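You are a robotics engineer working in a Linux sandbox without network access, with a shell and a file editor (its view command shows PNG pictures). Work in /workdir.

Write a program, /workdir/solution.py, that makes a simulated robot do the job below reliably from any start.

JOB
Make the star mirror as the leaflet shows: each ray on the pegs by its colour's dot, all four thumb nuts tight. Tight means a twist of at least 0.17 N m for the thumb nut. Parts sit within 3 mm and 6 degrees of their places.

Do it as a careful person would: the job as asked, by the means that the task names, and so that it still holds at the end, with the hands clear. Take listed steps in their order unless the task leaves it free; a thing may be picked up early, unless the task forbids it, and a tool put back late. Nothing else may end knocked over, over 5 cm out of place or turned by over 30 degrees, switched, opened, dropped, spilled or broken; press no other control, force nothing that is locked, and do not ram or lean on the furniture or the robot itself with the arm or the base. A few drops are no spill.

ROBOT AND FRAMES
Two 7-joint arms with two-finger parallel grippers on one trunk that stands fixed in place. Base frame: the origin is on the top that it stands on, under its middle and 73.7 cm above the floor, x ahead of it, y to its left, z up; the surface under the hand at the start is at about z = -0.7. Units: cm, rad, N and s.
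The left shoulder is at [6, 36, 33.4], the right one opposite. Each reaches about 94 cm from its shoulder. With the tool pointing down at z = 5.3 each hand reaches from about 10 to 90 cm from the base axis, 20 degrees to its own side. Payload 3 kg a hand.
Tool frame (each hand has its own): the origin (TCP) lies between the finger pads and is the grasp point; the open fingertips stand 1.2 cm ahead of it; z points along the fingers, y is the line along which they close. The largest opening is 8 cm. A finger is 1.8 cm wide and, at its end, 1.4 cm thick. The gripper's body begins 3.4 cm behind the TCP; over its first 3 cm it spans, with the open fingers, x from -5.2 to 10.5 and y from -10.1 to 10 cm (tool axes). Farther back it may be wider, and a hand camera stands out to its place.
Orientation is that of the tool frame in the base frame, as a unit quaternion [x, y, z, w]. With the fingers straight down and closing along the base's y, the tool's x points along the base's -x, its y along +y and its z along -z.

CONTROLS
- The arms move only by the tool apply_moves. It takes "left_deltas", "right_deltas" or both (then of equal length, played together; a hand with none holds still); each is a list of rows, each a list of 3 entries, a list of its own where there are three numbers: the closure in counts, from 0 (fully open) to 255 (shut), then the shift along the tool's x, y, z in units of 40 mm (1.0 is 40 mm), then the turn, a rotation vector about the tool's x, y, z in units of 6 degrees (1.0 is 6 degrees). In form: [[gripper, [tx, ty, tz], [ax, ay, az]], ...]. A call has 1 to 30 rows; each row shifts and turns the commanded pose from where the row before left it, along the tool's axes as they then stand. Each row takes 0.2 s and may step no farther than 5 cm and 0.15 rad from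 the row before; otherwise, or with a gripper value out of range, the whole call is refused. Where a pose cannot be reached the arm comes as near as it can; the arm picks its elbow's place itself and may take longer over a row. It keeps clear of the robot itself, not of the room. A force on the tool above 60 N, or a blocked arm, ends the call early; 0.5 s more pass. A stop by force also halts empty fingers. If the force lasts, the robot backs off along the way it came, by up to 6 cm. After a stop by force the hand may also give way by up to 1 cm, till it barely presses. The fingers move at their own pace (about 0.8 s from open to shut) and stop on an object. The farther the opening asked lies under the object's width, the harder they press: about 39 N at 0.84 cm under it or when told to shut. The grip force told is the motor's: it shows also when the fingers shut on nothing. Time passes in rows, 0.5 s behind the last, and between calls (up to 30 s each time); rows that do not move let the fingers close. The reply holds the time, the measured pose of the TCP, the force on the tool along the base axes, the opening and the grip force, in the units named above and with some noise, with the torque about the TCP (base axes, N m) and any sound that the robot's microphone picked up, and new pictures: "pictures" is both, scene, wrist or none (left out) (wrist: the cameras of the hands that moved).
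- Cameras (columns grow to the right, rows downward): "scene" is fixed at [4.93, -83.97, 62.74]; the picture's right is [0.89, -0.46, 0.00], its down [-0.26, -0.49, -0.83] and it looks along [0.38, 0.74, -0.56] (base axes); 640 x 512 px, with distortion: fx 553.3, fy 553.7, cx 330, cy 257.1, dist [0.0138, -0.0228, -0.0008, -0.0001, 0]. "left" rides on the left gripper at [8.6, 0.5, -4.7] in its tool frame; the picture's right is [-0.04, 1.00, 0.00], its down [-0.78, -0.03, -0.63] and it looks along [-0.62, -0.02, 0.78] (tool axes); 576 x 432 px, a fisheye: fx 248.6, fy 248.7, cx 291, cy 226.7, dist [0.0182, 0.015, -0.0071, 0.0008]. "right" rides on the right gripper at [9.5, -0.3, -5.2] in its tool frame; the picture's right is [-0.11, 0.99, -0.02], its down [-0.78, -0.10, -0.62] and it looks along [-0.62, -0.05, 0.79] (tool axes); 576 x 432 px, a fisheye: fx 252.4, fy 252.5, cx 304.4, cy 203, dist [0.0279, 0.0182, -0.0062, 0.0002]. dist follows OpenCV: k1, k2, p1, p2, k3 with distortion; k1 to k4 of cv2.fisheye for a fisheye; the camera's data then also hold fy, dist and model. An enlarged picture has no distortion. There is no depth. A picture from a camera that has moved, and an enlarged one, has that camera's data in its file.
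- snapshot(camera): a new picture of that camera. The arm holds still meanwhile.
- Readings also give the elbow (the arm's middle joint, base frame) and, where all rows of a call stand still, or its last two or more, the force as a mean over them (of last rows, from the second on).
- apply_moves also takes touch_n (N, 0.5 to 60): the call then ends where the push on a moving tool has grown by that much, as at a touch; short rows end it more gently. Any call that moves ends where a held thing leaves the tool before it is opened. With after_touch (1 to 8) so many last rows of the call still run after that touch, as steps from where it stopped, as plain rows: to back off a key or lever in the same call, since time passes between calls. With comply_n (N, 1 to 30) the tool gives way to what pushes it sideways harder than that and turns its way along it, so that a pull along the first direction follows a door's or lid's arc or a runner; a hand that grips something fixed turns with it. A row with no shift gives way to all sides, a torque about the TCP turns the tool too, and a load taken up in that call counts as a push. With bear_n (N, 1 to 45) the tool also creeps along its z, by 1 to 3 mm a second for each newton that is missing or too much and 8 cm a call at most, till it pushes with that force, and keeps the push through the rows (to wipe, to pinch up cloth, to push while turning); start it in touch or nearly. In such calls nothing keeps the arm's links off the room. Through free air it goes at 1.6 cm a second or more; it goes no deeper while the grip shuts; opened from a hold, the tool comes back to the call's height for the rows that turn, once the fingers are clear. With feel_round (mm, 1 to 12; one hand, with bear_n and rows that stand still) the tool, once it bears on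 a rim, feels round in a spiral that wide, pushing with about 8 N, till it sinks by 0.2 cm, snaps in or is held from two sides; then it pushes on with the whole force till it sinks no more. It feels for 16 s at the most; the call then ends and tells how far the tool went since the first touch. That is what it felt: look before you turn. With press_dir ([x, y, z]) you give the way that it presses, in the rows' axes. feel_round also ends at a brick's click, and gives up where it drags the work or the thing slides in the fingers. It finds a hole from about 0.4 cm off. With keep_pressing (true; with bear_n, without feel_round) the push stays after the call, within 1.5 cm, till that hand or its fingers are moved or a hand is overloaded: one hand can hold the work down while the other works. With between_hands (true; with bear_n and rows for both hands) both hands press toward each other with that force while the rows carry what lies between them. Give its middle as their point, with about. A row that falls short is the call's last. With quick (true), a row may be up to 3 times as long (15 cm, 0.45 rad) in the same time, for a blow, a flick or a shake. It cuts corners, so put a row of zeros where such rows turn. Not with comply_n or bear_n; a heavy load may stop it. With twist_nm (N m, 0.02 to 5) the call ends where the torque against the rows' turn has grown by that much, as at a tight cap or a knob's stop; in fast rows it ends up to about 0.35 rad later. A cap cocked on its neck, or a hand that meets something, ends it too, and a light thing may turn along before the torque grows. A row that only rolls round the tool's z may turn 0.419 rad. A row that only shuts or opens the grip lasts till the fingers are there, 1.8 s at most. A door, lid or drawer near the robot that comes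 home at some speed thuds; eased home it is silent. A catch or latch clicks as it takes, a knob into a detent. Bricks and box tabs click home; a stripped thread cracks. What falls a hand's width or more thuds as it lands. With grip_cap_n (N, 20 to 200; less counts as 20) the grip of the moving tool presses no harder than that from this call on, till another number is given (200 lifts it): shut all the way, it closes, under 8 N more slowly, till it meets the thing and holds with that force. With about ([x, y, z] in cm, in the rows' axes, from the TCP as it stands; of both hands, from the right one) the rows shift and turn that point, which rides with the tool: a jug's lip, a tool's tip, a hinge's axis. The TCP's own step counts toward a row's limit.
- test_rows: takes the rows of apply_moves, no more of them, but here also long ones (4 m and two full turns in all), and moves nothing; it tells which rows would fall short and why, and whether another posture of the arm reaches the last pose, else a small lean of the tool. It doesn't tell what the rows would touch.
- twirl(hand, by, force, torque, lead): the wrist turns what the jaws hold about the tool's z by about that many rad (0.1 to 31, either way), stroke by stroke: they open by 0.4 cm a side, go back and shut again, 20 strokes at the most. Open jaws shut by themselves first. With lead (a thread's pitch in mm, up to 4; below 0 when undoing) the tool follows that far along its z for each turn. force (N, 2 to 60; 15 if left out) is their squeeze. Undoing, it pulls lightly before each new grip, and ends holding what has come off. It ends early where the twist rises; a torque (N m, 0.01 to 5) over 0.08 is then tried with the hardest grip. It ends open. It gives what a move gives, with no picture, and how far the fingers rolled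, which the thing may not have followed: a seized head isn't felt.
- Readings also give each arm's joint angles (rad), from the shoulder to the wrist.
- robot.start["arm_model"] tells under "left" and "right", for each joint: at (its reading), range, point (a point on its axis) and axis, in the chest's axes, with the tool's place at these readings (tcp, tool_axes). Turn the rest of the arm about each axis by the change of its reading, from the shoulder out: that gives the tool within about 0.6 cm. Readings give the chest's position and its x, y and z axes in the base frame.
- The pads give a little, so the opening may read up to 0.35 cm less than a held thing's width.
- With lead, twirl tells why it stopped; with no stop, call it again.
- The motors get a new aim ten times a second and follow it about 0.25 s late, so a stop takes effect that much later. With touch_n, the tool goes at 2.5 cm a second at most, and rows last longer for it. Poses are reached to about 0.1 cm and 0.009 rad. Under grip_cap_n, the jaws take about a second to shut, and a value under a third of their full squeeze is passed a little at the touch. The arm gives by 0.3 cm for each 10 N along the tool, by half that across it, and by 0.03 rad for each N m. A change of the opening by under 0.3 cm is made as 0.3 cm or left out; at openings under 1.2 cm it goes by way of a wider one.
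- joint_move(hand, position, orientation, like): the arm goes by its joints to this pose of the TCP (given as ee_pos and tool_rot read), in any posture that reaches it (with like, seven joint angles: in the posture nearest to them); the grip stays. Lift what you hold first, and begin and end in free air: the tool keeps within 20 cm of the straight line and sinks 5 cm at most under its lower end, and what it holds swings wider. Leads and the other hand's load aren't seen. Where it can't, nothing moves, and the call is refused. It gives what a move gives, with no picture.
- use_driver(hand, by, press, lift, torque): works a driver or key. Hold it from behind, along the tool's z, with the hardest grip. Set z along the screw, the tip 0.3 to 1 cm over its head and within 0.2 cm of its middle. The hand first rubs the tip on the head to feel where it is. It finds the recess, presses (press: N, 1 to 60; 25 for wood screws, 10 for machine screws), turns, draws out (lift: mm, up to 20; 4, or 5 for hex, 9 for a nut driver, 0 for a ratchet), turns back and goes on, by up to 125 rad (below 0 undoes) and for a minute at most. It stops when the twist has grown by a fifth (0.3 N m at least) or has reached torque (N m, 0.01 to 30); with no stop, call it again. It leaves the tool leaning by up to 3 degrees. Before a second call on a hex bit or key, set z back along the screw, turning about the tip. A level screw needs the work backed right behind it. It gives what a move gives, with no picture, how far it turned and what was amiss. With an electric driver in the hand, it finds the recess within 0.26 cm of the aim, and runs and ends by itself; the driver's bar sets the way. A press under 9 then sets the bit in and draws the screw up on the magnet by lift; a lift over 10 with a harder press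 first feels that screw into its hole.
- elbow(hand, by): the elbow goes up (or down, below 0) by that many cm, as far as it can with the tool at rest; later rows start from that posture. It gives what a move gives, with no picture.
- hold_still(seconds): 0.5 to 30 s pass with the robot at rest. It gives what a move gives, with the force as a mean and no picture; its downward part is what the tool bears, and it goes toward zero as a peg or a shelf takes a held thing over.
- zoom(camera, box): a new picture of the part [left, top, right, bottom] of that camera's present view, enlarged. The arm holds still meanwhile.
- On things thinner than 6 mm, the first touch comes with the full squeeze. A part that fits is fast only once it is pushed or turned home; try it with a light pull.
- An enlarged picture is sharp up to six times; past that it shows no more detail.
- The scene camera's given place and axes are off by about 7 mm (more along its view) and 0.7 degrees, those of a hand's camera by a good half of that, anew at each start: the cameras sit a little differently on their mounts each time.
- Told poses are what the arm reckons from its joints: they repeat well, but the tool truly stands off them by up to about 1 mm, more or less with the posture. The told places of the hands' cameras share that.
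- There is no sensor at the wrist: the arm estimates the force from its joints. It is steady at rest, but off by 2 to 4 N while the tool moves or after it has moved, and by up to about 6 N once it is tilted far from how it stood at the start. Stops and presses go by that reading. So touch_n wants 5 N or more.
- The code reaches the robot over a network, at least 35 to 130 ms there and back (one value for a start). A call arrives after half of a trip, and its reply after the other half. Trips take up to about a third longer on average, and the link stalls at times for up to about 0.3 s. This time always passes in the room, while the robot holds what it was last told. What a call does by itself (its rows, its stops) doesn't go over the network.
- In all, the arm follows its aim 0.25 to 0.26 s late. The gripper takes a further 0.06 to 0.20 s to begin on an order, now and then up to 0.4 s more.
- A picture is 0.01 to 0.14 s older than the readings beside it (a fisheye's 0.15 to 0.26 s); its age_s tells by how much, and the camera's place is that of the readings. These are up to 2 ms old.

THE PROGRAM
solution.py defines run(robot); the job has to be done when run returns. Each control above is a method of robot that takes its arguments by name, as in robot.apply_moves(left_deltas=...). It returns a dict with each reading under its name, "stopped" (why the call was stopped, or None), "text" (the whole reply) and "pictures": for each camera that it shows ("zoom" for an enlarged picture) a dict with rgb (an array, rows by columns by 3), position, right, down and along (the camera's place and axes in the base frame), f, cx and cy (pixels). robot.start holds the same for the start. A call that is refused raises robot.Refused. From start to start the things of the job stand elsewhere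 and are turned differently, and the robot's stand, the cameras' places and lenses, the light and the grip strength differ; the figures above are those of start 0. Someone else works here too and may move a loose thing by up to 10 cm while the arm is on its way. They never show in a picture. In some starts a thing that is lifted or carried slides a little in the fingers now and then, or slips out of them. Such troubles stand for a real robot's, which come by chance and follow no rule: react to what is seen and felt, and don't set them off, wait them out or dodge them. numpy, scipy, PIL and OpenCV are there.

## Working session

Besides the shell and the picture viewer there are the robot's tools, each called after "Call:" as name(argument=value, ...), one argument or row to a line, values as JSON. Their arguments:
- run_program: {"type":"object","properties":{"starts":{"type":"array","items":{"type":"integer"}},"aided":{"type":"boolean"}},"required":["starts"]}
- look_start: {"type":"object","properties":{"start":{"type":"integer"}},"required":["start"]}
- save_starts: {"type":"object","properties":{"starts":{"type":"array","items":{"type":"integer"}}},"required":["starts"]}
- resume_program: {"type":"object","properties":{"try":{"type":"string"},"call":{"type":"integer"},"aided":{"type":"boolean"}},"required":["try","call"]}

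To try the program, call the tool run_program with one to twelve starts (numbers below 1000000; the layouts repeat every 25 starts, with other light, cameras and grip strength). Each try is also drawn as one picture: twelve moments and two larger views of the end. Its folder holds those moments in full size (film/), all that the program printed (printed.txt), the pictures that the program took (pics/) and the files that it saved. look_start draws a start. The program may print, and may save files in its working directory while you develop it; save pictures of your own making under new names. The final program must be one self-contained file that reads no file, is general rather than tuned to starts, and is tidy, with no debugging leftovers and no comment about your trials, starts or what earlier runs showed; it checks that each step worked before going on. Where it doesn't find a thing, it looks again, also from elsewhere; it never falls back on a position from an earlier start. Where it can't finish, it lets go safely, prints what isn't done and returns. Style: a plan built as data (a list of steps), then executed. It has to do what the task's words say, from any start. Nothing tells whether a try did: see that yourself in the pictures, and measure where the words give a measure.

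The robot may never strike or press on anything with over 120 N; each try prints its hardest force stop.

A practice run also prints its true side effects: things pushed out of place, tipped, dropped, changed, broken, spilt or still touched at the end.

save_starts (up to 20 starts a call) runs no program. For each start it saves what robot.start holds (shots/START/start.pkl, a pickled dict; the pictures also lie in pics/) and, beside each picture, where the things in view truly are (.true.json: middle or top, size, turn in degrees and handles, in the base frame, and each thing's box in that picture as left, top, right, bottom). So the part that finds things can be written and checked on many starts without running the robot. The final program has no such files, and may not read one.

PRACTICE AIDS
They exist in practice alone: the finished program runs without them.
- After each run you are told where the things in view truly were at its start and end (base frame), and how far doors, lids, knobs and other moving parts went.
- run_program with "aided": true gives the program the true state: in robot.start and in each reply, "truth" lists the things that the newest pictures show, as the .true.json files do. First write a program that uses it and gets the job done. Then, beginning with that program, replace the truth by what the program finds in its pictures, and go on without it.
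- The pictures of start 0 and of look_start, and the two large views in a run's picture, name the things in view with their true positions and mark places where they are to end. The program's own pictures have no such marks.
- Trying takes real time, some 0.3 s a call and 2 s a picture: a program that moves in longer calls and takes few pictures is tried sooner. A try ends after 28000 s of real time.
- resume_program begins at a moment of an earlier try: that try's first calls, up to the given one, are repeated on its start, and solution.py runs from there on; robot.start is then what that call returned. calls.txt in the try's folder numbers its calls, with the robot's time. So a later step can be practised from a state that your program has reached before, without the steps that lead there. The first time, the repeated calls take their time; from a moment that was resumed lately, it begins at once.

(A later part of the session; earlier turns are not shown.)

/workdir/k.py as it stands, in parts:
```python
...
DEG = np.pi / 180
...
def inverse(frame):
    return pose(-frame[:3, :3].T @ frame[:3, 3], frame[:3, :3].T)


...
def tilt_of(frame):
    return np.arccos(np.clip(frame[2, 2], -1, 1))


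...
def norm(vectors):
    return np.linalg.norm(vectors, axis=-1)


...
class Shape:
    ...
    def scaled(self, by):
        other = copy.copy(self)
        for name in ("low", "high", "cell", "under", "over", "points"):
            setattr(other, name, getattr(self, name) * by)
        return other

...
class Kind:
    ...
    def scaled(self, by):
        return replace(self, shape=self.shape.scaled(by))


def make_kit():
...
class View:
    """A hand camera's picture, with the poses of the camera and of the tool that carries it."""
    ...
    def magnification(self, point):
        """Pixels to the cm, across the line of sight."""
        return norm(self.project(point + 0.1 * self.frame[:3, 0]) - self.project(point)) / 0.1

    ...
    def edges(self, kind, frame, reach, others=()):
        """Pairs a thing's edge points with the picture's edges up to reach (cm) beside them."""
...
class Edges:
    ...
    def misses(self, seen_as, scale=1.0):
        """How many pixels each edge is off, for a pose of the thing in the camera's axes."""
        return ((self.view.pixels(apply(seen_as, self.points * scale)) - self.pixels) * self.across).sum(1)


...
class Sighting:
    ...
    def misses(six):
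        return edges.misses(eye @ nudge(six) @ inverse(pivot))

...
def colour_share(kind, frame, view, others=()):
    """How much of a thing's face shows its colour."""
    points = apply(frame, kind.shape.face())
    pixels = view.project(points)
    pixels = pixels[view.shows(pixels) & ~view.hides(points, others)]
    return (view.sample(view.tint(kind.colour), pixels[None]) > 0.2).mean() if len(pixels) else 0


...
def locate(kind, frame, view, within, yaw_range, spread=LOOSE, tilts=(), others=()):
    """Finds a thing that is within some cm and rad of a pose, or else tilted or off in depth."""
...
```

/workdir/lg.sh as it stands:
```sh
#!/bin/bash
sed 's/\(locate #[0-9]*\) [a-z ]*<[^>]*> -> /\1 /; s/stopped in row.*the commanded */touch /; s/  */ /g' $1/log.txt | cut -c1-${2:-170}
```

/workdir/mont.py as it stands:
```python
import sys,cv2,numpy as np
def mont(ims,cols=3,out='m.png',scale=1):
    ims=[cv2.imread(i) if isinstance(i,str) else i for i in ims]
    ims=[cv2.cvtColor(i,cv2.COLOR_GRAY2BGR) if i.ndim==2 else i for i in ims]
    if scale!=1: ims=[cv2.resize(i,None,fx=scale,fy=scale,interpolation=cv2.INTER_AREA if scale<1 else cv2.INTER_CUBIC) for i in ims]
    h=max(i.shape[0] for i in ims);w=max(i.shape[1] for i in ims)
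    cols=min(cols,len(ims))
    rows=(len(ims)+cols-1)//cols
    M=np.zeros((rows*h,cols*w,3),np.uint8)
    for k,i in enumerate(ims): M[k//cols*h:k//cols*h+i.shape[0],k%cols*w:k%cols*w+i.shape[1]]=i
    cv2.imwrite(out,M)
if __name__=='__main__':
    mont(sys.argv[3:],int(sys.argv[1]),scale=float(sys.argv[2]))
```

```bash
cd /workdir && ./lg.sh runs/029_start53 | sed -n '302,322p'; echo; ./lg.sh runs/029_start54 | sed -n '357,402p'; echo; ./lg.sh runs/029_start58 | sed -n '189,204p'; echo;  ./lg.sh runs/029_start59 | sed -n '258,282p'
```

```text
 survey [thumb nut] @641 #538
 choose thumb nut<18.17 52.93 -0.17 y-8.1 t0.0> thumb nut at 180 -> {left thumb nut<18.17 52.93 -0.17 y-8.1 t0.0> <0.00 0.00 1.74 y75.0 t0.0>}
 pick {left thumb nut<18.17 52.93 -0.17 y-8.1 t0.0> <0.00 0.00 1.74 y75.0 t0.0>} @644 #539
 locate #544 S0.88<18.14 52.97 -0.20 y-8.0 t0.1> d [-0.04 0.04 -0.03 -0.04 0.14 0.06] 0.1s
 locate #547 S0.00<18.14 52.97 -0.20 y-8.0 t0.0> d [0. 0. 0. 0. 0. 0.] 0.1s
 !! pick Trouble('the thumb nut is not seen where it was expected')
 !! fit Trouble('the thumb nut is not seen where it was expected')
Trouble: the thumb nut is not seen where it was expected
recover @655 #547
fit thumb nut at 180 @656 #548
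 survey [thumb nut] @656 #548
 locate #557 S0.26<48.05 45.27 0.19 y13.1 t34.4> d [-0.78 -0.06 -0.52 -1.24 34.16 -1.56] 1.0s
 locate #558 S0.28<42.04 55.07 1.89 y-9.9 t40.0> d [-0.84 -0.3 1.17 -5.91 39.39 -3.25] 0.9s
 locate #559 S0.27<47.16 54.92 0.84 y-21.2 t35.6> d [ -1.05 -0.23 0.12 -10.6 33.9 -12.55] 1.0s
 locate #560 S0.23<27.37 45.90 1.15 y-17.3 t19.3> d [ 0.22 -0.41 0.44 -16.25 -10.37 -15.2 ] 1.0s
 locate #562 S0.21<37.26 16.79 4.68 y-15.3 t34.6> d [ -0.57 1.87 2.76 34.03 5.67 -14.18] 1.1s
 locate #565 S0.27<47.10 54.89 0.97 y14.4 t35.6> d [-1.15 0.06 0.26 3.78 35.21 -2. ] 1.0s
 locate #566 S0.26<48.09 45.28 0.09 y11.9 t33.9> d [-0.72 -0.01 -0.63 -1.03 33.71 -2.71] 1.0s
 locate #567 S0.26<42.96 55.00 0.77 y20.6 t41.5> d [ -0.14 -0.32 0.06 -17.49 37.42 10.51] 1.0s
 locate #569 S0.27<25.71 -9.84 2.91 y-43.5 t36.3> d [ 1.03 -1.06 2.9 5.65 -35.85 -16.61] 1.0s
 locate #571 S0.88<13.24 55.02 -0.17 y-8.5 t0.1> d [-0.08 0. -0.18 -0.12 0.05 -4.97] 0.1s

fit thumb nut at 180 @705 #577
 survey [thumb nut] @705 #577
 choose thumb nut<38.67 35.87 0.79 y-9.8 t0.0> thumb nut at 180 -> {left thumb nut<38.67 35.87 0.79 y-9.8 t0.0> <0.00 0.00 1.73 y-135.0 t0.0>}
 pick {left thumb nut<38.67 35.87 0.79 y-9.8 t0.0> <0.00 0.00 1.73 y-135.0 t0.0>} @708 #578
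 locate #582 S0.00<38.67 35.87 0.79 y-9.8 t0.0> d [0. 0. 0. 0. 0. 0.] 0.3s
 !! pick Trouble('the thumb nut is not seen where it was expected')
 !! fit Trouble('the thumb nut is not seen where it was expected')
Trouble: the thumb nut is not seen where it was expected
recover @714 #582
fit thumb nut at 180 @716 #583
 survey [thumb nut] @716 #583
 locate #588 S0.27<38.56 -23.66 -0.60 y-51.2 t13.2> d [ -0.23 0.2 -1.33 -3.75 12.67 -22.62] 1.0s
 locate #592 S0.91<48.03 34.01 0.73 y-42.1 t0.2> d [ 0.04 -0.01 0. 0.03 -0.22 -14.3 ] 0.1s
 choose thumb nut<48.03 34.01 0.73 y-42.1 t0.0> thumb nut at 180 -> {left thumb nut<48.03 34.01 0.73 y-42.1 t0.0> <0.00 0.00 1.73 y-105.0 t0.0>}
 pick {left thumb nut<48.03 34.01 0.73 y-42.1 t0.0> <0.00 0.00 1.73 y-105.0 t0.0>} @724 #592
 locate #596 S0.93<47.97 34.08 0.72 y-42.2 t0.2> d [-0.09 0.01 -0.01 -0.17 -0.06 -0.11] 0.1s
 locate #599 S0.94<47.99 34.08 0.69 y-42.2 t0.1> d [ 0.02 0. -0.03 -0.14 -0. 0.03] 0.1s
 closed 2.20 59.90 [ 0. -3.3 0.2] <48.02 34.07 2.37 y-147.2 t0.3> [ 0.1 -0.03 0.09 0.55]
 insert {left thumb nut<47.99 34.08 0.69 y-42.2 t0.0> <0.00 0.00 1.73 y-105.0 t0.0>} thumb nut at 180 @738 #603
 locate #605 S0.90<47.95 34.03 6.64 y-41.5 t0.6> d [ 0. 0.01 -0.02 -0.1 -0.45 0.68] 0.1s
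 board #608 0.89 [0.02 0.02 0.03 0.03] 
 locate #611 S0.53<34.26 4.06 5.32 y-97.0 t3.6> d [ 0.09 0.02 0.05 1.32 -3.34 1.6 ] 0.8s
 !! insert Trouble('the thumb nut does not sit in the fingers as it should')
 !! fit Trouble('the thumb nut does not sit in the fingers as it should')
Trouble: the thumb nut does not sit in the fingers as it should
recover @745 #611
fit thumb nut at 180 @755 #615
 survey [thumb nut] @755 #615
 locate #622 S0.91<48.04 33.97 0.75 y-41.3 t0.2> d [ -0.05 0. -0.02 -0. -0.23 -13.54] 0.1s
 choose thumb nut<48.04 33.97 0.75 y-41.3 t0.0> thumb nut at 180 -> {left thumb nut<48.04 33.97 0.75 y-41.3 t0.0> <0.00 0.00 1.73 y-165.0 t0.0>}
 pick {left thumb nut<48.04 33.97 0.75 y-41.3 t0.0> <0.00 0.00 1.73 y-165.0 t0.0>} @761 #622
 locate #626 S0.94<48.01 34.07 0.70 y-41.3 t0.0> d [-0.1 0.06 -0.05 0.02 -0.01 0.02] 0.1s
 locate #629 S0.94<47.97 34.10 0.68 y-41.3 t0.0> d [-0.04 -0. -0.02 -0.01 -0.02 -0.04] 0.1s
 closed 2.20 59.70 [-1. -0.3 0.2] <48.01 34.09 2.41 y153.8 t0.1> [ 0.11 -0.04 0.11 -0.49]
 insert {left thumb nut<47.97 34.10 0.68 y-41.3 t0.0> <0.00 0.00 1.73 y-165.0 t0.0>} thumb nut at 180 @776 #634
 locate #636 S0.90<47.93 34.08 6.66 y-41.5 t0.1> d [ 0.02 0.01 -0.01 -0.03 0.12 -0.22] 0.1s
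 board #639 0.90 [-0.02 -0.01 0.01 -0. ] 
 locate #642 S0.62<34.24 4.08 5.36 y-38.7 t2.2> d [-0.02 -0.07 0.04 -1.79 -1.34 -0.05] 0.9s
 #644 apply_moves touch <34.29 4.13 4.73 y156.6 t0.1>
 board #648 0.92 [ 0.02 -0.01 0. -0.01] 
 locate #649 S0.64<34.27 4.13 3.02 y-41.5 t0.1> d [ 0.01 -0. -0.11 -0.04 0.09 -2.81] 0.9s
 offsets [0.01 0.06 0.49]
 confirm left thumb nut<34.27 4.14 3.12 y-38.7 t0.0> thumb nut at 180 -> True
tighten thumb nut at 180 @791 #649
 straddle thumb nut<34.27 4.13 3.02 y-41.5 t0.0> thumb nut at 180 @791 #649
 board #654 0.84 [-0. -0.03 -0.03 0.01] 

fit mirror @433 #355
 survey [mirror] @433 #355
 choose mirror<18.23 -14.87 -0.04 y3.2 t13.9> mirror -> {right mirror<18.23 -14.87 -0.04 y3.2 t13.9> <0.00 0.00 1.88 y-0.0 t10.0>}
 pick {right mirror<18.23 -14.87 -0.04 y3.2 t13.9> <0.00 0.00 1.88 y-0.0 t10.0>} @436 #356
 locate #362 S0.05<18.58 -14.98 0.44 y3.8 t30.7> d [ 0.45 -0.13 0.38 -4.16 -16.45 0. ] 0.2s
 !! pick Trouble('the mirror is not seen where it was expected')
 !! fit Trouble('the mirror is not seen where it was expected')
Trouble: the mirror is not seen where it was expected
recover @447 #362
fit mirror @448 #363
 survey [mirror] @448 #363
 locate #369 S0.34<41.15 -15.42 5.68 y3.1 t4.8> d [-1.66 -1.69 5.4 -3.43 3.32 -0. ] 0.7s
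 locate #370 S0.24<33.30 15.58 -0.27 y5.2 t31.5> d [ 0.02 1.04 -0.55 28.09 13.91 -1.52] 0.5s
 locate #371 S0.20<38.90 16.97 0.64 y2.7 t16.0> d [ -0.24 -0.37 0.36 -13.45 8.42 0.54] 0.7s
 locate #375 S0.22<32.53 31.76 1.79 y3.2 t13.2> d [-0.02 0.27 1.51 -0.17 13.16 0.03] 0.6s
 locate #377 S0.23<32.45 31.71 2.05 y4.0 t24.3> d [-0.09 0.45 0.57 -7.26 23.06 2.25] 0.6s

fit teal ray at 67.5 @342 #303
 survey [teal ray] @342 #303
 choose teal ray<33.23 26.62 1.34 y176.2 t0.0> teal ray at 67.5 -> {left teal ray<33.23 26.62 1.34 y176.2 t0.0> <-1.71 0.00 1.01 y-0.0 t0.0>}
 pick {left teal ray<33.23 26.62 1.34 y176.2 t0.0> <-1.71 0.00 1.01 y-0.0 t0.0>} @349 #307
 locate #312 S0.87<33.21 26.60 1.47 y176.2 t0.4> d [ 0.02 0.02 0.13 -0.32 -0.19 -0.04] 0.1s
 locate #315 S0.90<33.24 26.59 1.48 y176.2 t0.1> d [-0.03 0. 0.01 -0.06 -0.13 0.01] 0.1s
 #317 apply_moves touch p <34.92 26.48 2.86 y176.1 t0.2>
 !! pick Trouble('a finger met something beside the teal ray')
 !! fit Trouble('a finger met something beside the teal ray')
Trouble: a finger met something beside the teal ray
recover @363 #317
fit teal ray at 67.5 @364 #318
 survey [teal ray] @364 #318
 choose teal ray<33.24 26.59 1.48 y176.2 t0.0> teal ray at 67.5 -> {left teal ray<33.24 26.59 1.48 y176.2 t0.0> <0.23 0.00 0.97 y-0.0 t0.0>}
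 pick {left teal ray<33.24 26.59 1.48 y176.2 t0.0> <0.23 0.00 0.97 y-0.0 t0.0>} @369 #320
 locate #325 S0.88<33.23 26.60 1.46 y176.2 t0.3> d [ 0.02 -0.01 -0.02 -0.3 -0.18 0.02] 0.1s
 locate #328 S0.90<33.24 26.61 1.48 y176.2 t0.2> d [-0.01 -0.01 0.02 -0.03 -0.15 -0.02] 0.1s
 closed 1.16 40.50 [ 0. -0.1 3.3] <33.05 26.63 2.45 y176.2 t0.2> [ 0.04 0.49 2.25 -1.84]
 insert {left teal ray<33.24 26.61 1.49 y176.2 t0.0> <0.23 0.00 0.97 y-0.0 t0.0>} teal ray at 67.5 @385 #332
 locate #334 S0.89<33.19 26.61 7.51 y176.5 t0.3> d [ 0.04 -0. -0.03 -0.33 -0.05 0.3 ] 0.1s
 ODD refused joint_move it found no way there; nothing moved [-0.38 0.34 0.88 2.58 2.48 -0.42 -2.12] [ 0.69 0.23 0.03 2.55 -0.02 0.36 -1.33]
 ODD refused joint_move it found no way there; nothing moved [-0.38 0.34 0.88 2.58 2.48 -0.42 -2.12] [ 0.15 0.28 0.46 2.57 1.23 -0.03 -1.72]
 board #339 0.79 [-0.04 0.01 0.02 -0.05] 
 locate #342 S0.92<39.78 5.94 3.90 y61.7 t0.3> d [-0. 0.02 0.01 -0.06 -0.22 0.04] 0.1s
 board #348 0.77 [-0.01 -0.03 -0.06 0.03] 
```

```bash
cd /workdir && python3 mont.py 3 0.55 runs/029_start54/v0611.jpg runs/029_start54/v0642.jpg runs/029_start54/v0649.jpg runs/029_start58/v0362.jpg runs/029_start53/v0547.jpg runs/029_start59/v0315.jpg; ./lg.sh runs/029_start58 | sed -n '204,240p' | cut -c1-130; for d in runs/029_start5[3489] runs/029_start60 runs/025_start{31,57,75}; do echo $d $(awk '/insert \{.* thumb nut|straddle thumb/{f=1} /^fit |^check|recover/{f=0} f&&/locate/' $d/log.txt | grep -o "S0\.[0-9]*" | tr -d S | sort | head -8 | tr '\n' ' '); done
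```

```text
 locate #377 S0.23<32.45 31.71 2.05 y4.0 t24.3> d [-0.09 0.45 0.57 -7.26 23.06 2.25] 0.6s
 locate #378 S0.18<27.00 29.20 1.98 y1.9 t16.7> d [ 0.09 0.74 0.5 11.39 -12.04 -0.07] 0.5s
 locate #379 S0.22<38.34 29.77 1.73 y5.2 t15.6> d [ 0.07 0.67 0.25 13.72 7.31 1.1 ] 0.6s
 locate #381 S0.34<41.16 -15.42 5.67 y3.1 t4.8> d [-1.82 -1.78 5.39 -3.38 3.31 -0. ] 0.6s
 locate #384 S0.87<13.48 -17.94 -0.69 y3.2 t0.6> d [-0.24 -0.01 -0.27 0.39 0.48 0. ] 0.1s
 choose mirror<13.48 -17.95 -0.69 y3.2 t0.0> mirror -> {right mirror<13.48 -17.95 -0.69 y3.2 t0.0> <0.00 0.00 1.74 y30.0 t0.0>}
 pick {right mirror<13.48 -17.95 -0.69 y3.2 t0.0> <0.00 0.00 1.74 y30.0 t0.0>} @459 #384
 locate #390 S0.88<13.50 -17.93 -0.67 y3.2 t0.4> d [ 0.01 0.02 0.02 -0.13 0.4 0. ] 0.1s
 locate #393 S0.85<13.52 -17.96 -0.70 y3.2 t0.2> d [ 0.01 -0.03 -0.03 -0.07 0.17 0. ] 0.1s
 closed 4.37 35.80 [-0.7 -0.5 1.7] <13.52 -17.97 1.08 y33.4 t0.1> [ 0.9 0.03 -2.58 -0.22]
 insert {right mirror<13.52 -17.96 -0.70 y3.2 t0.0> <0.00 0.00 1.74 y30.0 t0.0>} mirror @484 #398
 locate #400 S0.86<13.49 -18.01 5.31 y3.4 t0.2> d [-0.02 -0.02 -0.02 -0.27 0.12 -0. ] 0.1s
 ODD refused joint_move it found no way there; nothing moved [ 1.65 0.16 -0.61 2.65 -2.49 -0.01 -0.23] [ 1. 0.64 0.15 1.83 -0.14 0
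 board #405 0.94 [-0.01 -0.02 -0.05 -0.11] 
 locate #408 S0.83<32.81 22.84 3.06 y-162.1 t0.3> d [-0.01 0.04 0.02 -0.03 0.13 -0. ] 0.1s
 board #418 0.98 [-0.02 -0. 0. 0. ] 
 locate #419 S0.63<32.83 22.79 1.17 y-161.9 t0.8> d [ 0.06 0.03 0.14 0.77 -0.34 -0. ] 0.4s
 offsets [0.04 0. 0.14]
 confirm right mirror<32.88 22.84 1.02 y-161.9 t0.0> mirror -> True
fit teal ray at 22.5 @505 #419
 survey [teal ray] @505 #419
 board #424 0.91 [0.03 0.04 0.07 0.11] 
 locate #425 S0.87<39.45 26.06 1.06 y24.8 t0.2> d [-0.01 0.04 -0.04 -0.16 0.18 -0.83] 0.2s
 offsets [ 0.07 0.08 -0.05]
 confirm left teal ray<39.47 26.03 1.10 y25.7 t0.0> teal ray at 22.5 -> True
fit teal ray at 112.5 @512 #425
 survey [teal ray] @512 #425
 locate #426 S0.86<29.79 29.34 1.11 y115.4 t0.8> d [-0.06 -0.03 0.02 -0.67 0.51 -0.29] 0.1s
 offsets [ 0.06 0.03 -0. ]
 confirm left teal ray<29.74 29.38 1.09 y115.7 t0.0> teal ray at 112.5 -> True
fit teal ray at 202.5 @512 #426
 survey [teal ray] @512 #426
 locate #427 S0.91<26.38 19.75 1.08 y-154.5 t0.6> d [ 0.01 -0.01 -0. 0.35 0.43 -0.06] 0.1s
 offsets [ 0.02 0.02 -0.03]
 confirm left teal ray<26.39 19.75 1.08 y-154.5 t0.0> teal ray at 202.5 -> True
fit teal ray at 292.5 @512 #427
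 survey [teal ray] @512 #427
runs/029_start53
runs/029_start54
runs/029_start58
runs/029_start59
runs/029_start60
runs/025_start31
runs/025_start57
runs/025_start75
```

View /workdir/m.png

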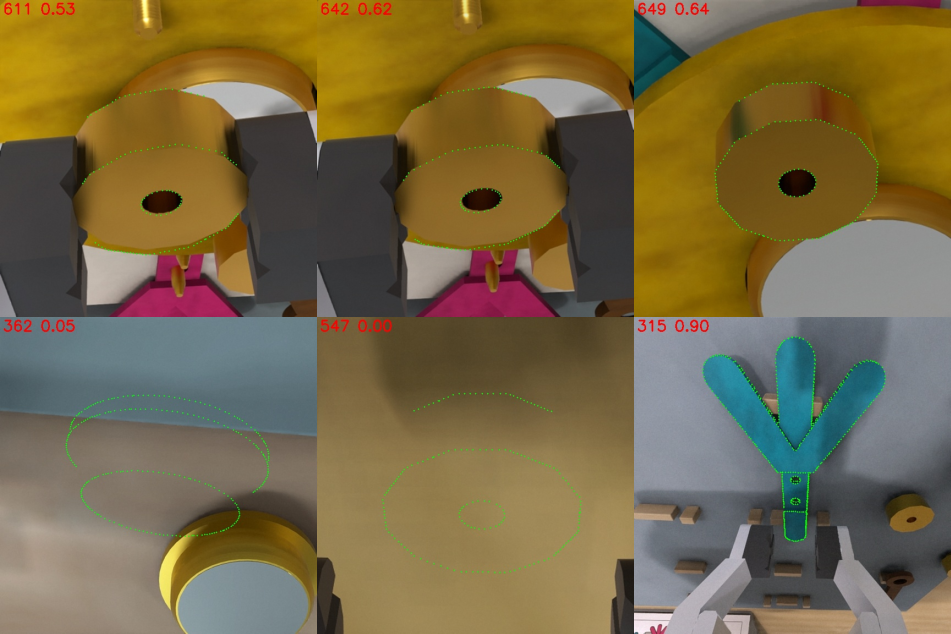

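```bash
cd /workdir && cat runs/0{1,2}*/log.txt 2>/dev/null | grep "^ *Trouble" | sed 's/\[.*//' | sort | uniq -c | sort -rn | head -30; python3 - <<'E'
import glob,re,collections
import numpy as np
H=collections.defaultdict(list)
for f in glob.glob('runs/02[459]*/log.txt'):
    ctx=''
    for l in open(f):
        w=l.split()
        if not w: continue
        if w[0] in('survey','pick','insert','straddle','calibrate','find_board','check','tighten'): ctx=w[0]; dep=len(l)-len(l.lstrip())
        m=re.search(r'locate #(\d+) ([a-z ]+) <.*-> S([\d.]+)',l)
        if m:
            c=ctx if len(l)-len(l.lstrip())>dep else 'confirm'
            H[m[2].split()[-1],c].append(float(m[3]))
for k in sorted(H): print(k,np.histogram(H[k],np.arange(.2,1.01,.05))[0],sum(s<.2 for s in H[k]))
print(np.arange(.2,1.01,.05))
E
```

```text
     41 Trouble: the left arm finds no clear way to 
     15 Trouble: the right arm finds no clear way to 
      8 Trouble: the left arm fell short of 
      8 Trouble: no thumb nut is seen within reach
      8 Trouble: no mirror is seen within reach
      7 Trouble: the thumb nut is not seen where it was expected
      5 Trouble: a finger met something beside the thumb nut
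      3 Trouble: the mirror is not seen where it was expected
      2 Trouble: the teal ray does not go onto its seat
      2 Trouble: the pink ray does not sit in the fingers as it should
      2 Trouble: the clamp ring is not on its seat
      1 Trouble: the thumb nut does not sit in the fingers as it should
      1 Trouble: stopped (right hand): the arm was blocked (hand on something outside); the commanded pose is now the measured one
      1 Trouble: stopped (left hand): the arm was blocked; the commanded pose is now the measured one
      1 Trouble: stopped (left hand): the arm was blocked (hand on something outside); the commanded pose is now the measured one
      1 Trouble: a finger met something beside the teal ray
('backboard', 'calibrate') [  0   0   0   0   0   0   0   0   0   0   0   0   0   0  10 158] 0
('backboard', 'find_board') [0 0 0 0 0 0 0 0 0 0 0 0 3 2 2 7] 0
('mirror', 'insert') [ 0  0  0  0  0  0  0  0  1  0  1  1  6 12  3  0] 0
('mirror', 'pick') [ 0  0  0  0  0  0  0  0  0  0  0  0  2 11  3  0] 2
('mirror', 'survey') [ 5  0  2  2  0  1  1  1  1  2  0  0  4  9  4 15] 1
('nut', 'confirm') [ 0  0  0  0  0  0  0  0  1  4  6 12  7  2  0  0] 0
('nut', 'insert') [ 0  0  0  0  0  0  1  0  5  7 13  7 21 20 29  3] 0
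('nut', 'pick') [ 0  0  0  0  0  0  0  0  0  0  0  0  6 11 53  1] 2
('nut', 'straddle') [ 0  0  0  0  0  0  0  0  1  3  5  7 12  4  0  0] 0
('nut', 'survey') [11 20  8  4  0  0  0  0  0  5 16  8  7 10 30  3] 7
('ray', 'insert') [  0   0   0   0   0   0   0   0   0   0   0  17  90 103   6   0] 0
('ray', 'pick') [ 0  0  0  0  0  0  0  0  0  0  0  3 47 70 26  0] 0
('ray', 'survey') [ 0  0  0  0  0  0  0  0  0  0  0 14 68 89 45  0] 0
('ring', 'insert') [ 0  0  0  0  0  0  0  0  0  0  0  1 12  9  3  0] 0
('ring', 'pick') [ 0  0  0  0  0  0  0  0  0  0  0  0  0  2 14  0] 0
('ring', 'survey') [0 0 0 0 0 0 0 0 0 0 0 0 2 5 4 0] 0
('strap', 'insert') [ 0  0  0  0  0  0  0  0  0  0  0  0  1 18  9  0] 0
('strap', 'pick') [ 0  0  0  0  0  0  0  0  0  0  0  0  1  5 12  0] 0
('strap', 'survey') [ 0  9  3  2  2  2  0  0  0  0  0  0  1 15 11  0] 0
[0.2  0.25 0.3  0.35 0.4  0.45 0.5  0.55 0.6  0.65 0.7  0.75 0.8  0.85
 0.9  0.95 1.  ]
```

```bash
cd /workdir && grep -H "locate #[0-9]* mirror.*S0\.[3-6]" runs/02[459]*/log.txt | sed 's/mirror <[^>]*> -> //; s/  */ /g' | cut -c6-140; grep -H "locate #[0-9]* hanger.*S0\.[4-6]" runs/02[459]*/log.txt | sed 's/hanger strap <[^>]*> -> //; s/  */ /g' | cut -c6-140; python3 mont.py 4 0.42 $(grep -H "locate #[0-9]* mirror.*S0\.[4-6]" runs/02[459]*/log.txt | sed 's/log.txt: *locate #\([0-9]*\).*/ \1/' | awk '{printf "%sv%04d.jpg\n",$1,$2}')
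```

```text
025_start57/log.txt: locate #77 S0.66<26.93 -19.37 0.02 y10.0 t3.7> d [-0.24 -0.19 -0.19 0.69 3.63 -0.1 ] 1.0s
029_start58/log.txt: locate #82 S0.61<18.23 -14.87 -0.04 y3.2 t13.9> d [ -0.49 -0.33 -0.34 0.11 -13.88 0. ] 0.5s
029_start58/log.txt: locate #369 S0.34<41.15 -15.42 5.68 y3.1 t4.8> d [-1.66 -1.69 5.4 -3.43 3.32 -0. ] 0.7s
029_start58/log.txt: locate #381 S0.34<41.16 -15.42 5.67 y3.1 t4.8> d [-1.82 -1.78 5.39 -3.38 3.31 -0. ] 0.6s
029_start58/log.txt: locate #419 S0.63<32.83 22.79 1.17 y-161.9 t0.8> d [ 0.06 0.03 0.14 0.77 -0.34 -0. ] 0.4s
029_start59/log.txt: locate #77 S0.66<25.04 -43.85 -0.05 y-6.0 t0.5> d [-0.05 -0.53 -0.83 -0.46 0.15 -0.03] 0.5s
029_start60/log.txt: locate #82 S0.36<42.27 -13.44 5.85 y5.5 t5.0> d [-1.92 -1.88 5.54 -3.62 3.38 -0. ] 0.8s
029_start60/log.txt: locate #90 S0.46<32.86 23.91 0.37 y5.2 t3.8> d [ 0.02 -0.73 -1.14 3.83 0.02 -0.41] 0.6s
029_start60/log.txt: locate #92 S0.54<21.03 -18.54 0.38 y4.4 t11.2> d [ -0.29 0.11 0.06 -0.28 -11.14 -1.22] 0.7s
029_start60/log.txt: locate #93 S0.35<42.27 -13.44 5.84 y5.5 t5.0> d [-2.07 -2.09 5.53 -3.62 3.34 -0. ] 0.7s
029_start60/log.txt: locate #96 S0.55<21.04 -18.55 0.39 y4.4 t11.2> d [ 0.27 -0.6 0.78 -0.56 -11.15 -1.25] 0.6s
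029_start54/log.txt: locate #76 S0.42<50.88 -16.85 4.50 y89.5 t29.5> d [ -2.68 1. 3.75 -22.34 -19.03 7.15] 1.3s
029_start54/log.txt: locate #77 S0.41<51.14 -19.04 3.16 y88.4 t27.9> d [ -1.46 0.55 2.41 -22.48 -16.38 6.61] 1.3s
029_start60/log.txt: locate #79 S0.49<45.67 8.36 9.60 y-85.5 t16.9> d [ 7.36 -4.92 9.29 16.6 -2.93 -4.53] 1.3s
029_start60/log.txt: locate #80 S0.48<45.89 6.37 9.58 y91.6 t19.1> d [ -8.16 3.87 9.27 -17.19 8.12 0.97] 1.5s
```

View /workdir/m.png

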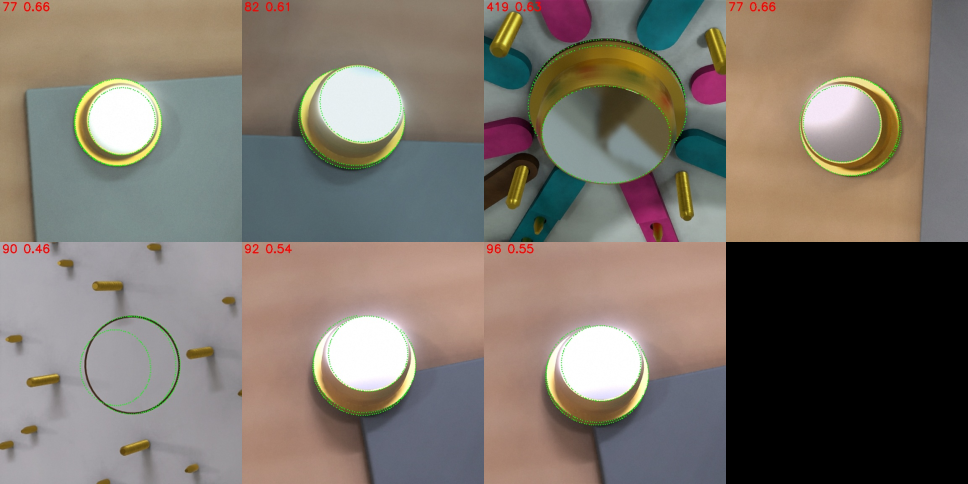

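```bash
cd /workdir && cat > t31.py <<'E'
from k import *
import k,pickle,glob,types,sys
np.set_printoptions(suppress=True,precision=2,linewidth=200)
KIT=make_kit()
def load(f):
    name,rad,frame,v,mount,white,a,kw,oth=pickle.load(open(f,'rb'))
    s=rad/KIT[name].shape.radius; kind=KIT[name].scaled(s)
    V=View.__new__(View); V.__dict__.update(v); V.rgb=V.rgb.astype('f4'); V.soft=cv2.GaussianBlur(V.rgb,(0,0),.7); V.camera=types.SimpleNamespace(mount=mount,white=white)
    kw['others']=[(min(KIT.values(),key=lambda q:norm(q.shape.high*s-h)).shape.scaled(s),fr) for h,fr in oth]
    return kind,frame,V,a,kw
if __name__=='__main__':
  for f in sorted(glob.glob('runs/02[459]*/v*.pkl')):
    kind,frame,V,a,kw=load(f)
    if not kind.glossy: continue
    r=locate(kind,frame,V,*a,**kw)
    if .3<r.score<.7: print(f[5:-4],kind.name[-6:],'%.2f'%r.score,'share %.2f'%colour_share(kind,r.frame,V,kw['others']),'dz %.1f tilt %.0f'%(r.frame[2,3]-frame[2,3],tilt_of(r.frame)/DEG),'size %.0f'%V.magnification(frame[:3,3]))
E
python3 t31.py | sort -k2,2 -k3,3 | awk '{print}' | sort -t' ' -k3,4 | cut -c1-80
```

```text
029_start58/v0369 mirror 0.34 share 0.35 dz 5.4 tilt 5 size 45
029_start58/v0381 mirror 0.34 share 0.35 dz 5.4 tilt 5 size 45
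029_start60/v0093 mirror 0.35 share 0.33 dz 5.5 tilt 5 size 45
029_start60/v0082 mirror 0.36 share 0.33 dz 5.5 tilt 5 size 45
029_start60/v0090 mirror 0.46 share 0.05 dz -1.1 tilt 4 size 46
029_start60/v0092 mirror 0.54 share 0.18 dz 0.1 tilt 11 size 47
029_start60/v0096 mirror 0.55 share 0.18 dz 0.8 tilt 11 size 46
029_start58/v0082 mirror 0.61 share 0.27 dz -0.3 tilt 14 size 47
029_start58/v0419 mirror 0.63 share 0.42 dz 0.1 tilt 1 size 69
025_start57/v0077 mirror 0.66 share 0.32 dz -0.2 tilt 4 size 41
029_start59/v0077 mirror 0.66 share 0.33 dz -0.8 tilt 0 size 47
029_start58/v0090 mb nut 0.30 share 0.95 dz -1.1 tilt 37 size 45
025_start31/v0081 mb nut 0.32 share 0.12 dz -0.6 tilt 10 size 41
029_start59/v0092 mb nut 0.32 share 0.45 dz 0.8 tilt 41 size 47
025_start75/v0090 mb nut 0.33 share 0.15 dz -1.9 tilt 10 size 41
025_start31/v0095 mb nut 0.34 share 0.11 dz -0.2 tilt 33 size 40
025_start75/v0091 mb nut 0.34 share 0.11 dz 2.2 tilt 32 size 41
024_start30/v0076 mb nut 0.35 share 0.08 dz 1.5 tilt 33 size 39
025_start75/v0080 mb nut 0.35 share 0.16 dz 0.4 tilt 32 size 40
029_start54/v0087 mb nut 0.35 share 0.06 dz 0.2 tilt 32 size 45
024_start0/v0078 mb nut 0.38 share 0.14 dz 0.9 tilt 35 size 39
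024_start30/v0075 mb nut 0.41 share 0.09 dz -3.6 tilt 24 size 40
029_start54/v0611 mb nut 0.53 share 1.00 dz 0.0 tilt 4 size 122
025_start75/v0794 mb nut 0.61 share 1.00 dz -0.0 tilt 0 size 126
025_start31/v0741 mb nut 0.62 share 1.00 dz -0.4 tilt 0 size 128
029_start54/v0642 mb nut 0.62 share 1.00 dz 0.0 tilt 2 size 122
029_start59/v0805 mb nut 0.62 share 1.00 dz 0.0 tilt 0 size 126
025_start75/v0801 mb nut 0.63 share 1.00 dz -0.2 tilt 0 size 120
029_start54/v0649 mb nut 0.64 share 1.00 dz -0.1 tilt 0 size 116
029_start59/v0690 mb nut 0.64 share 1.00 dz 0.0 tilt 0 size 143
025_start31/v0668 mb nut 0.65 share 1.00 dz -0.2 tilt 0 size 115
025_start57/v0830 mb nut 0.65 share 1.00 dz -0.2 tilt 0 size 122
025_start75/v0906 mb nut 0.65 share 1.00 dz -0.0 tilt 1 size 94
029_start54/v0735 mb nut 0.65 share 1.00 dz -0.5 tilt 0 size 129
029_start54/v0762 mb nut 0.65 share 1.00 dz -0.1 tilt 0 size 116
025_start31/v0676 mb nut 0.66 share 1.00 dz 0.0 tilt 0 size 138
029_start53/v0925 mb nut 0.66 share 1.00 dz 0.0 tilt 0 size 96
029_start54/v0963 mb nut 0.66 share 1.00 dz -0.5 tilt 0 size 127
025_start31/v0558 mb nut 0.67 share 1.00 dz -0.2 tilt 0 size 117
025_start57/v0472 mb nut 0.67 share 1.00 dz -0.1 tilt 0 size 140
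025_start57/v0573 mb nut 0.67 share 1.00 dz -0.4 tilt 0 size 130
025_start75/v0773 mb nut 0.67 share 1.00 dz -0.4 tilt 0 size 133
029_start59/v0682 mb nut 0.67 share 1.00 dz -0.1 tilt 0 size 120
025_start31/v0890 mb nut 0.68 share 0.99 dz -0.0 tilt 1 size 99
025_start57/v0936 mb nut 0.68 share 0.99 dz -0.0 tilt 0 size 93
029_start54/v0657 mb nut 0.68 share 1.00 dz 0.0 tilt 0 size 138
029_start59/v0812 mb nut 0.68 share 1.00 dz -0.1 tilt 0 size 122
029_start60/v0960 mb nut 0.68 share 1.00 dz -0.0 tilt 0 size 94
025_start75/v0453 mb nut 0.69 share 0.97 dz -0.2 tilt 1 size 119
025_start75/v0643 mb nut 0.70 share 1.00 dz -0.4 tilt 0 size 133
029_start53/v0924 mb nut 0.70 share 1.00 dz -0.0 tilt 1 size 102
029_start54/v0856 mb nut 0.70 share 1.00 dz -0.5 tilt 0 size 129
029_start58/v1016 mb nut 0.70 share 1.00 dz 0.0 tilt 0 size 90
029_start59/v0820 mb nut 0.70 share 1.00 dz -0.0 tilt 0 size 143
```

```bash
cd /workdir && cat > t32.py <<'E'
from t31 import *
for f in '029_start60/v0090 029_start60/v0092 029_start60/v0096 029_start58/v0082 029_start58/v0419 025_start57/v0077 029_start59/v0077 029_start60/v0082 029_start54/v0611'.split():
    kind,frame,V,a,kw=load('runs/'+f+'.pkl'); r=locate(kind,frame,V,*a,**kw)
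    e=V.edges(kind,r.frame,.04,kw['others']); m=np.abs(e.misses(inverse(V.frame)@r.frame)); size=V.magnification(frame[:3,3]); z=e.points[:,2].round(2)
    print(f,'%.2f'%r.score,*['| z%.2f n%d found %.2f w %.2f ok %.2f'%(u,(z==u).sum(),(e.weights[z==u]>0).mean(),np.sqrt(e.weights[z==u]).mean(),(np.sqrt(e.weights)*(m<.7+.015*size))[z==u].mean()) for u in np.unique(z)])
E
python3 t32.py
```

```text
029_start60/v0090 0.46 | z0.00 n74 found 1.00 w 0.99 ok 0.99 | z0.36 n106 found 0.75 w 0.69 ok 0.50 | z1.54 n109 found 0.13 w 0.10 ok 0.07
029_start60/v0092 0.54 | z0.00 n71 found 0.97 w 0.85 ok 0.73 | z0.36 n122 found 0.84 w 0.65 ok 0.54 | z1.54 n109 found 0.64 w 0.56 ok 0.40
029_start60/v0096 0.55 | z0.00 n71 found 0.94 w 0.83 ok 0.73 | z0.36 n121 found 0.85 w 0.66 ok 0.58 | z1.54 n109 found 0.64 w 0.56 ok 0.40
029_start58/v0082 0.61 | z0.00 n71 found 0.89 w 0.84 ok 0.74 | z0.37 n108 found 0.99 w 0.89 ok 0.89 | z1.58 n109 found 0.51 w 0.42 ok 0.25
029_start58/v0419 0.63 | z0.00 n63 found 0.98 w 0.98 ok 0.63 | z0.37 n94 found 0.76 w 0.55 ok 0.41 | z1.58 n109 found 1.00 w 0.91 ok 0.79
025_start57/v0077 0.66 | z0.00 n65 found 1.00 w 0.98 ok 0.64 | z0.36 n143 found 1.00 w 0.95 ok 0.95 | z1.51 n109 found 0.45 w 0.42 ok 0.28
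029_start59/v0077 0.66 | z0.00 n71 found 0.83 w 0.66 ok 0.50 | z0.35 n143 found 1.00 w 0.77 ok 0.76 | z1.50 n109 found 0.65 w 0.64 ok 0.62
029_start60/v0082 0.36 | z0.00 n68 found 0.00 w 0.00 ok 0.00 | z0.36 n108 found 0.06 w 0.04 ok 0.02 | z1.54 n109 found 0.99 w 0.98 ok 0.92
029_start54/v0611 0.53 | z0.39 n24 found 0.92 w 0.61 ok 0.61 | z1.25 n103 found 0.83 w 0.66 ok 0.49
```

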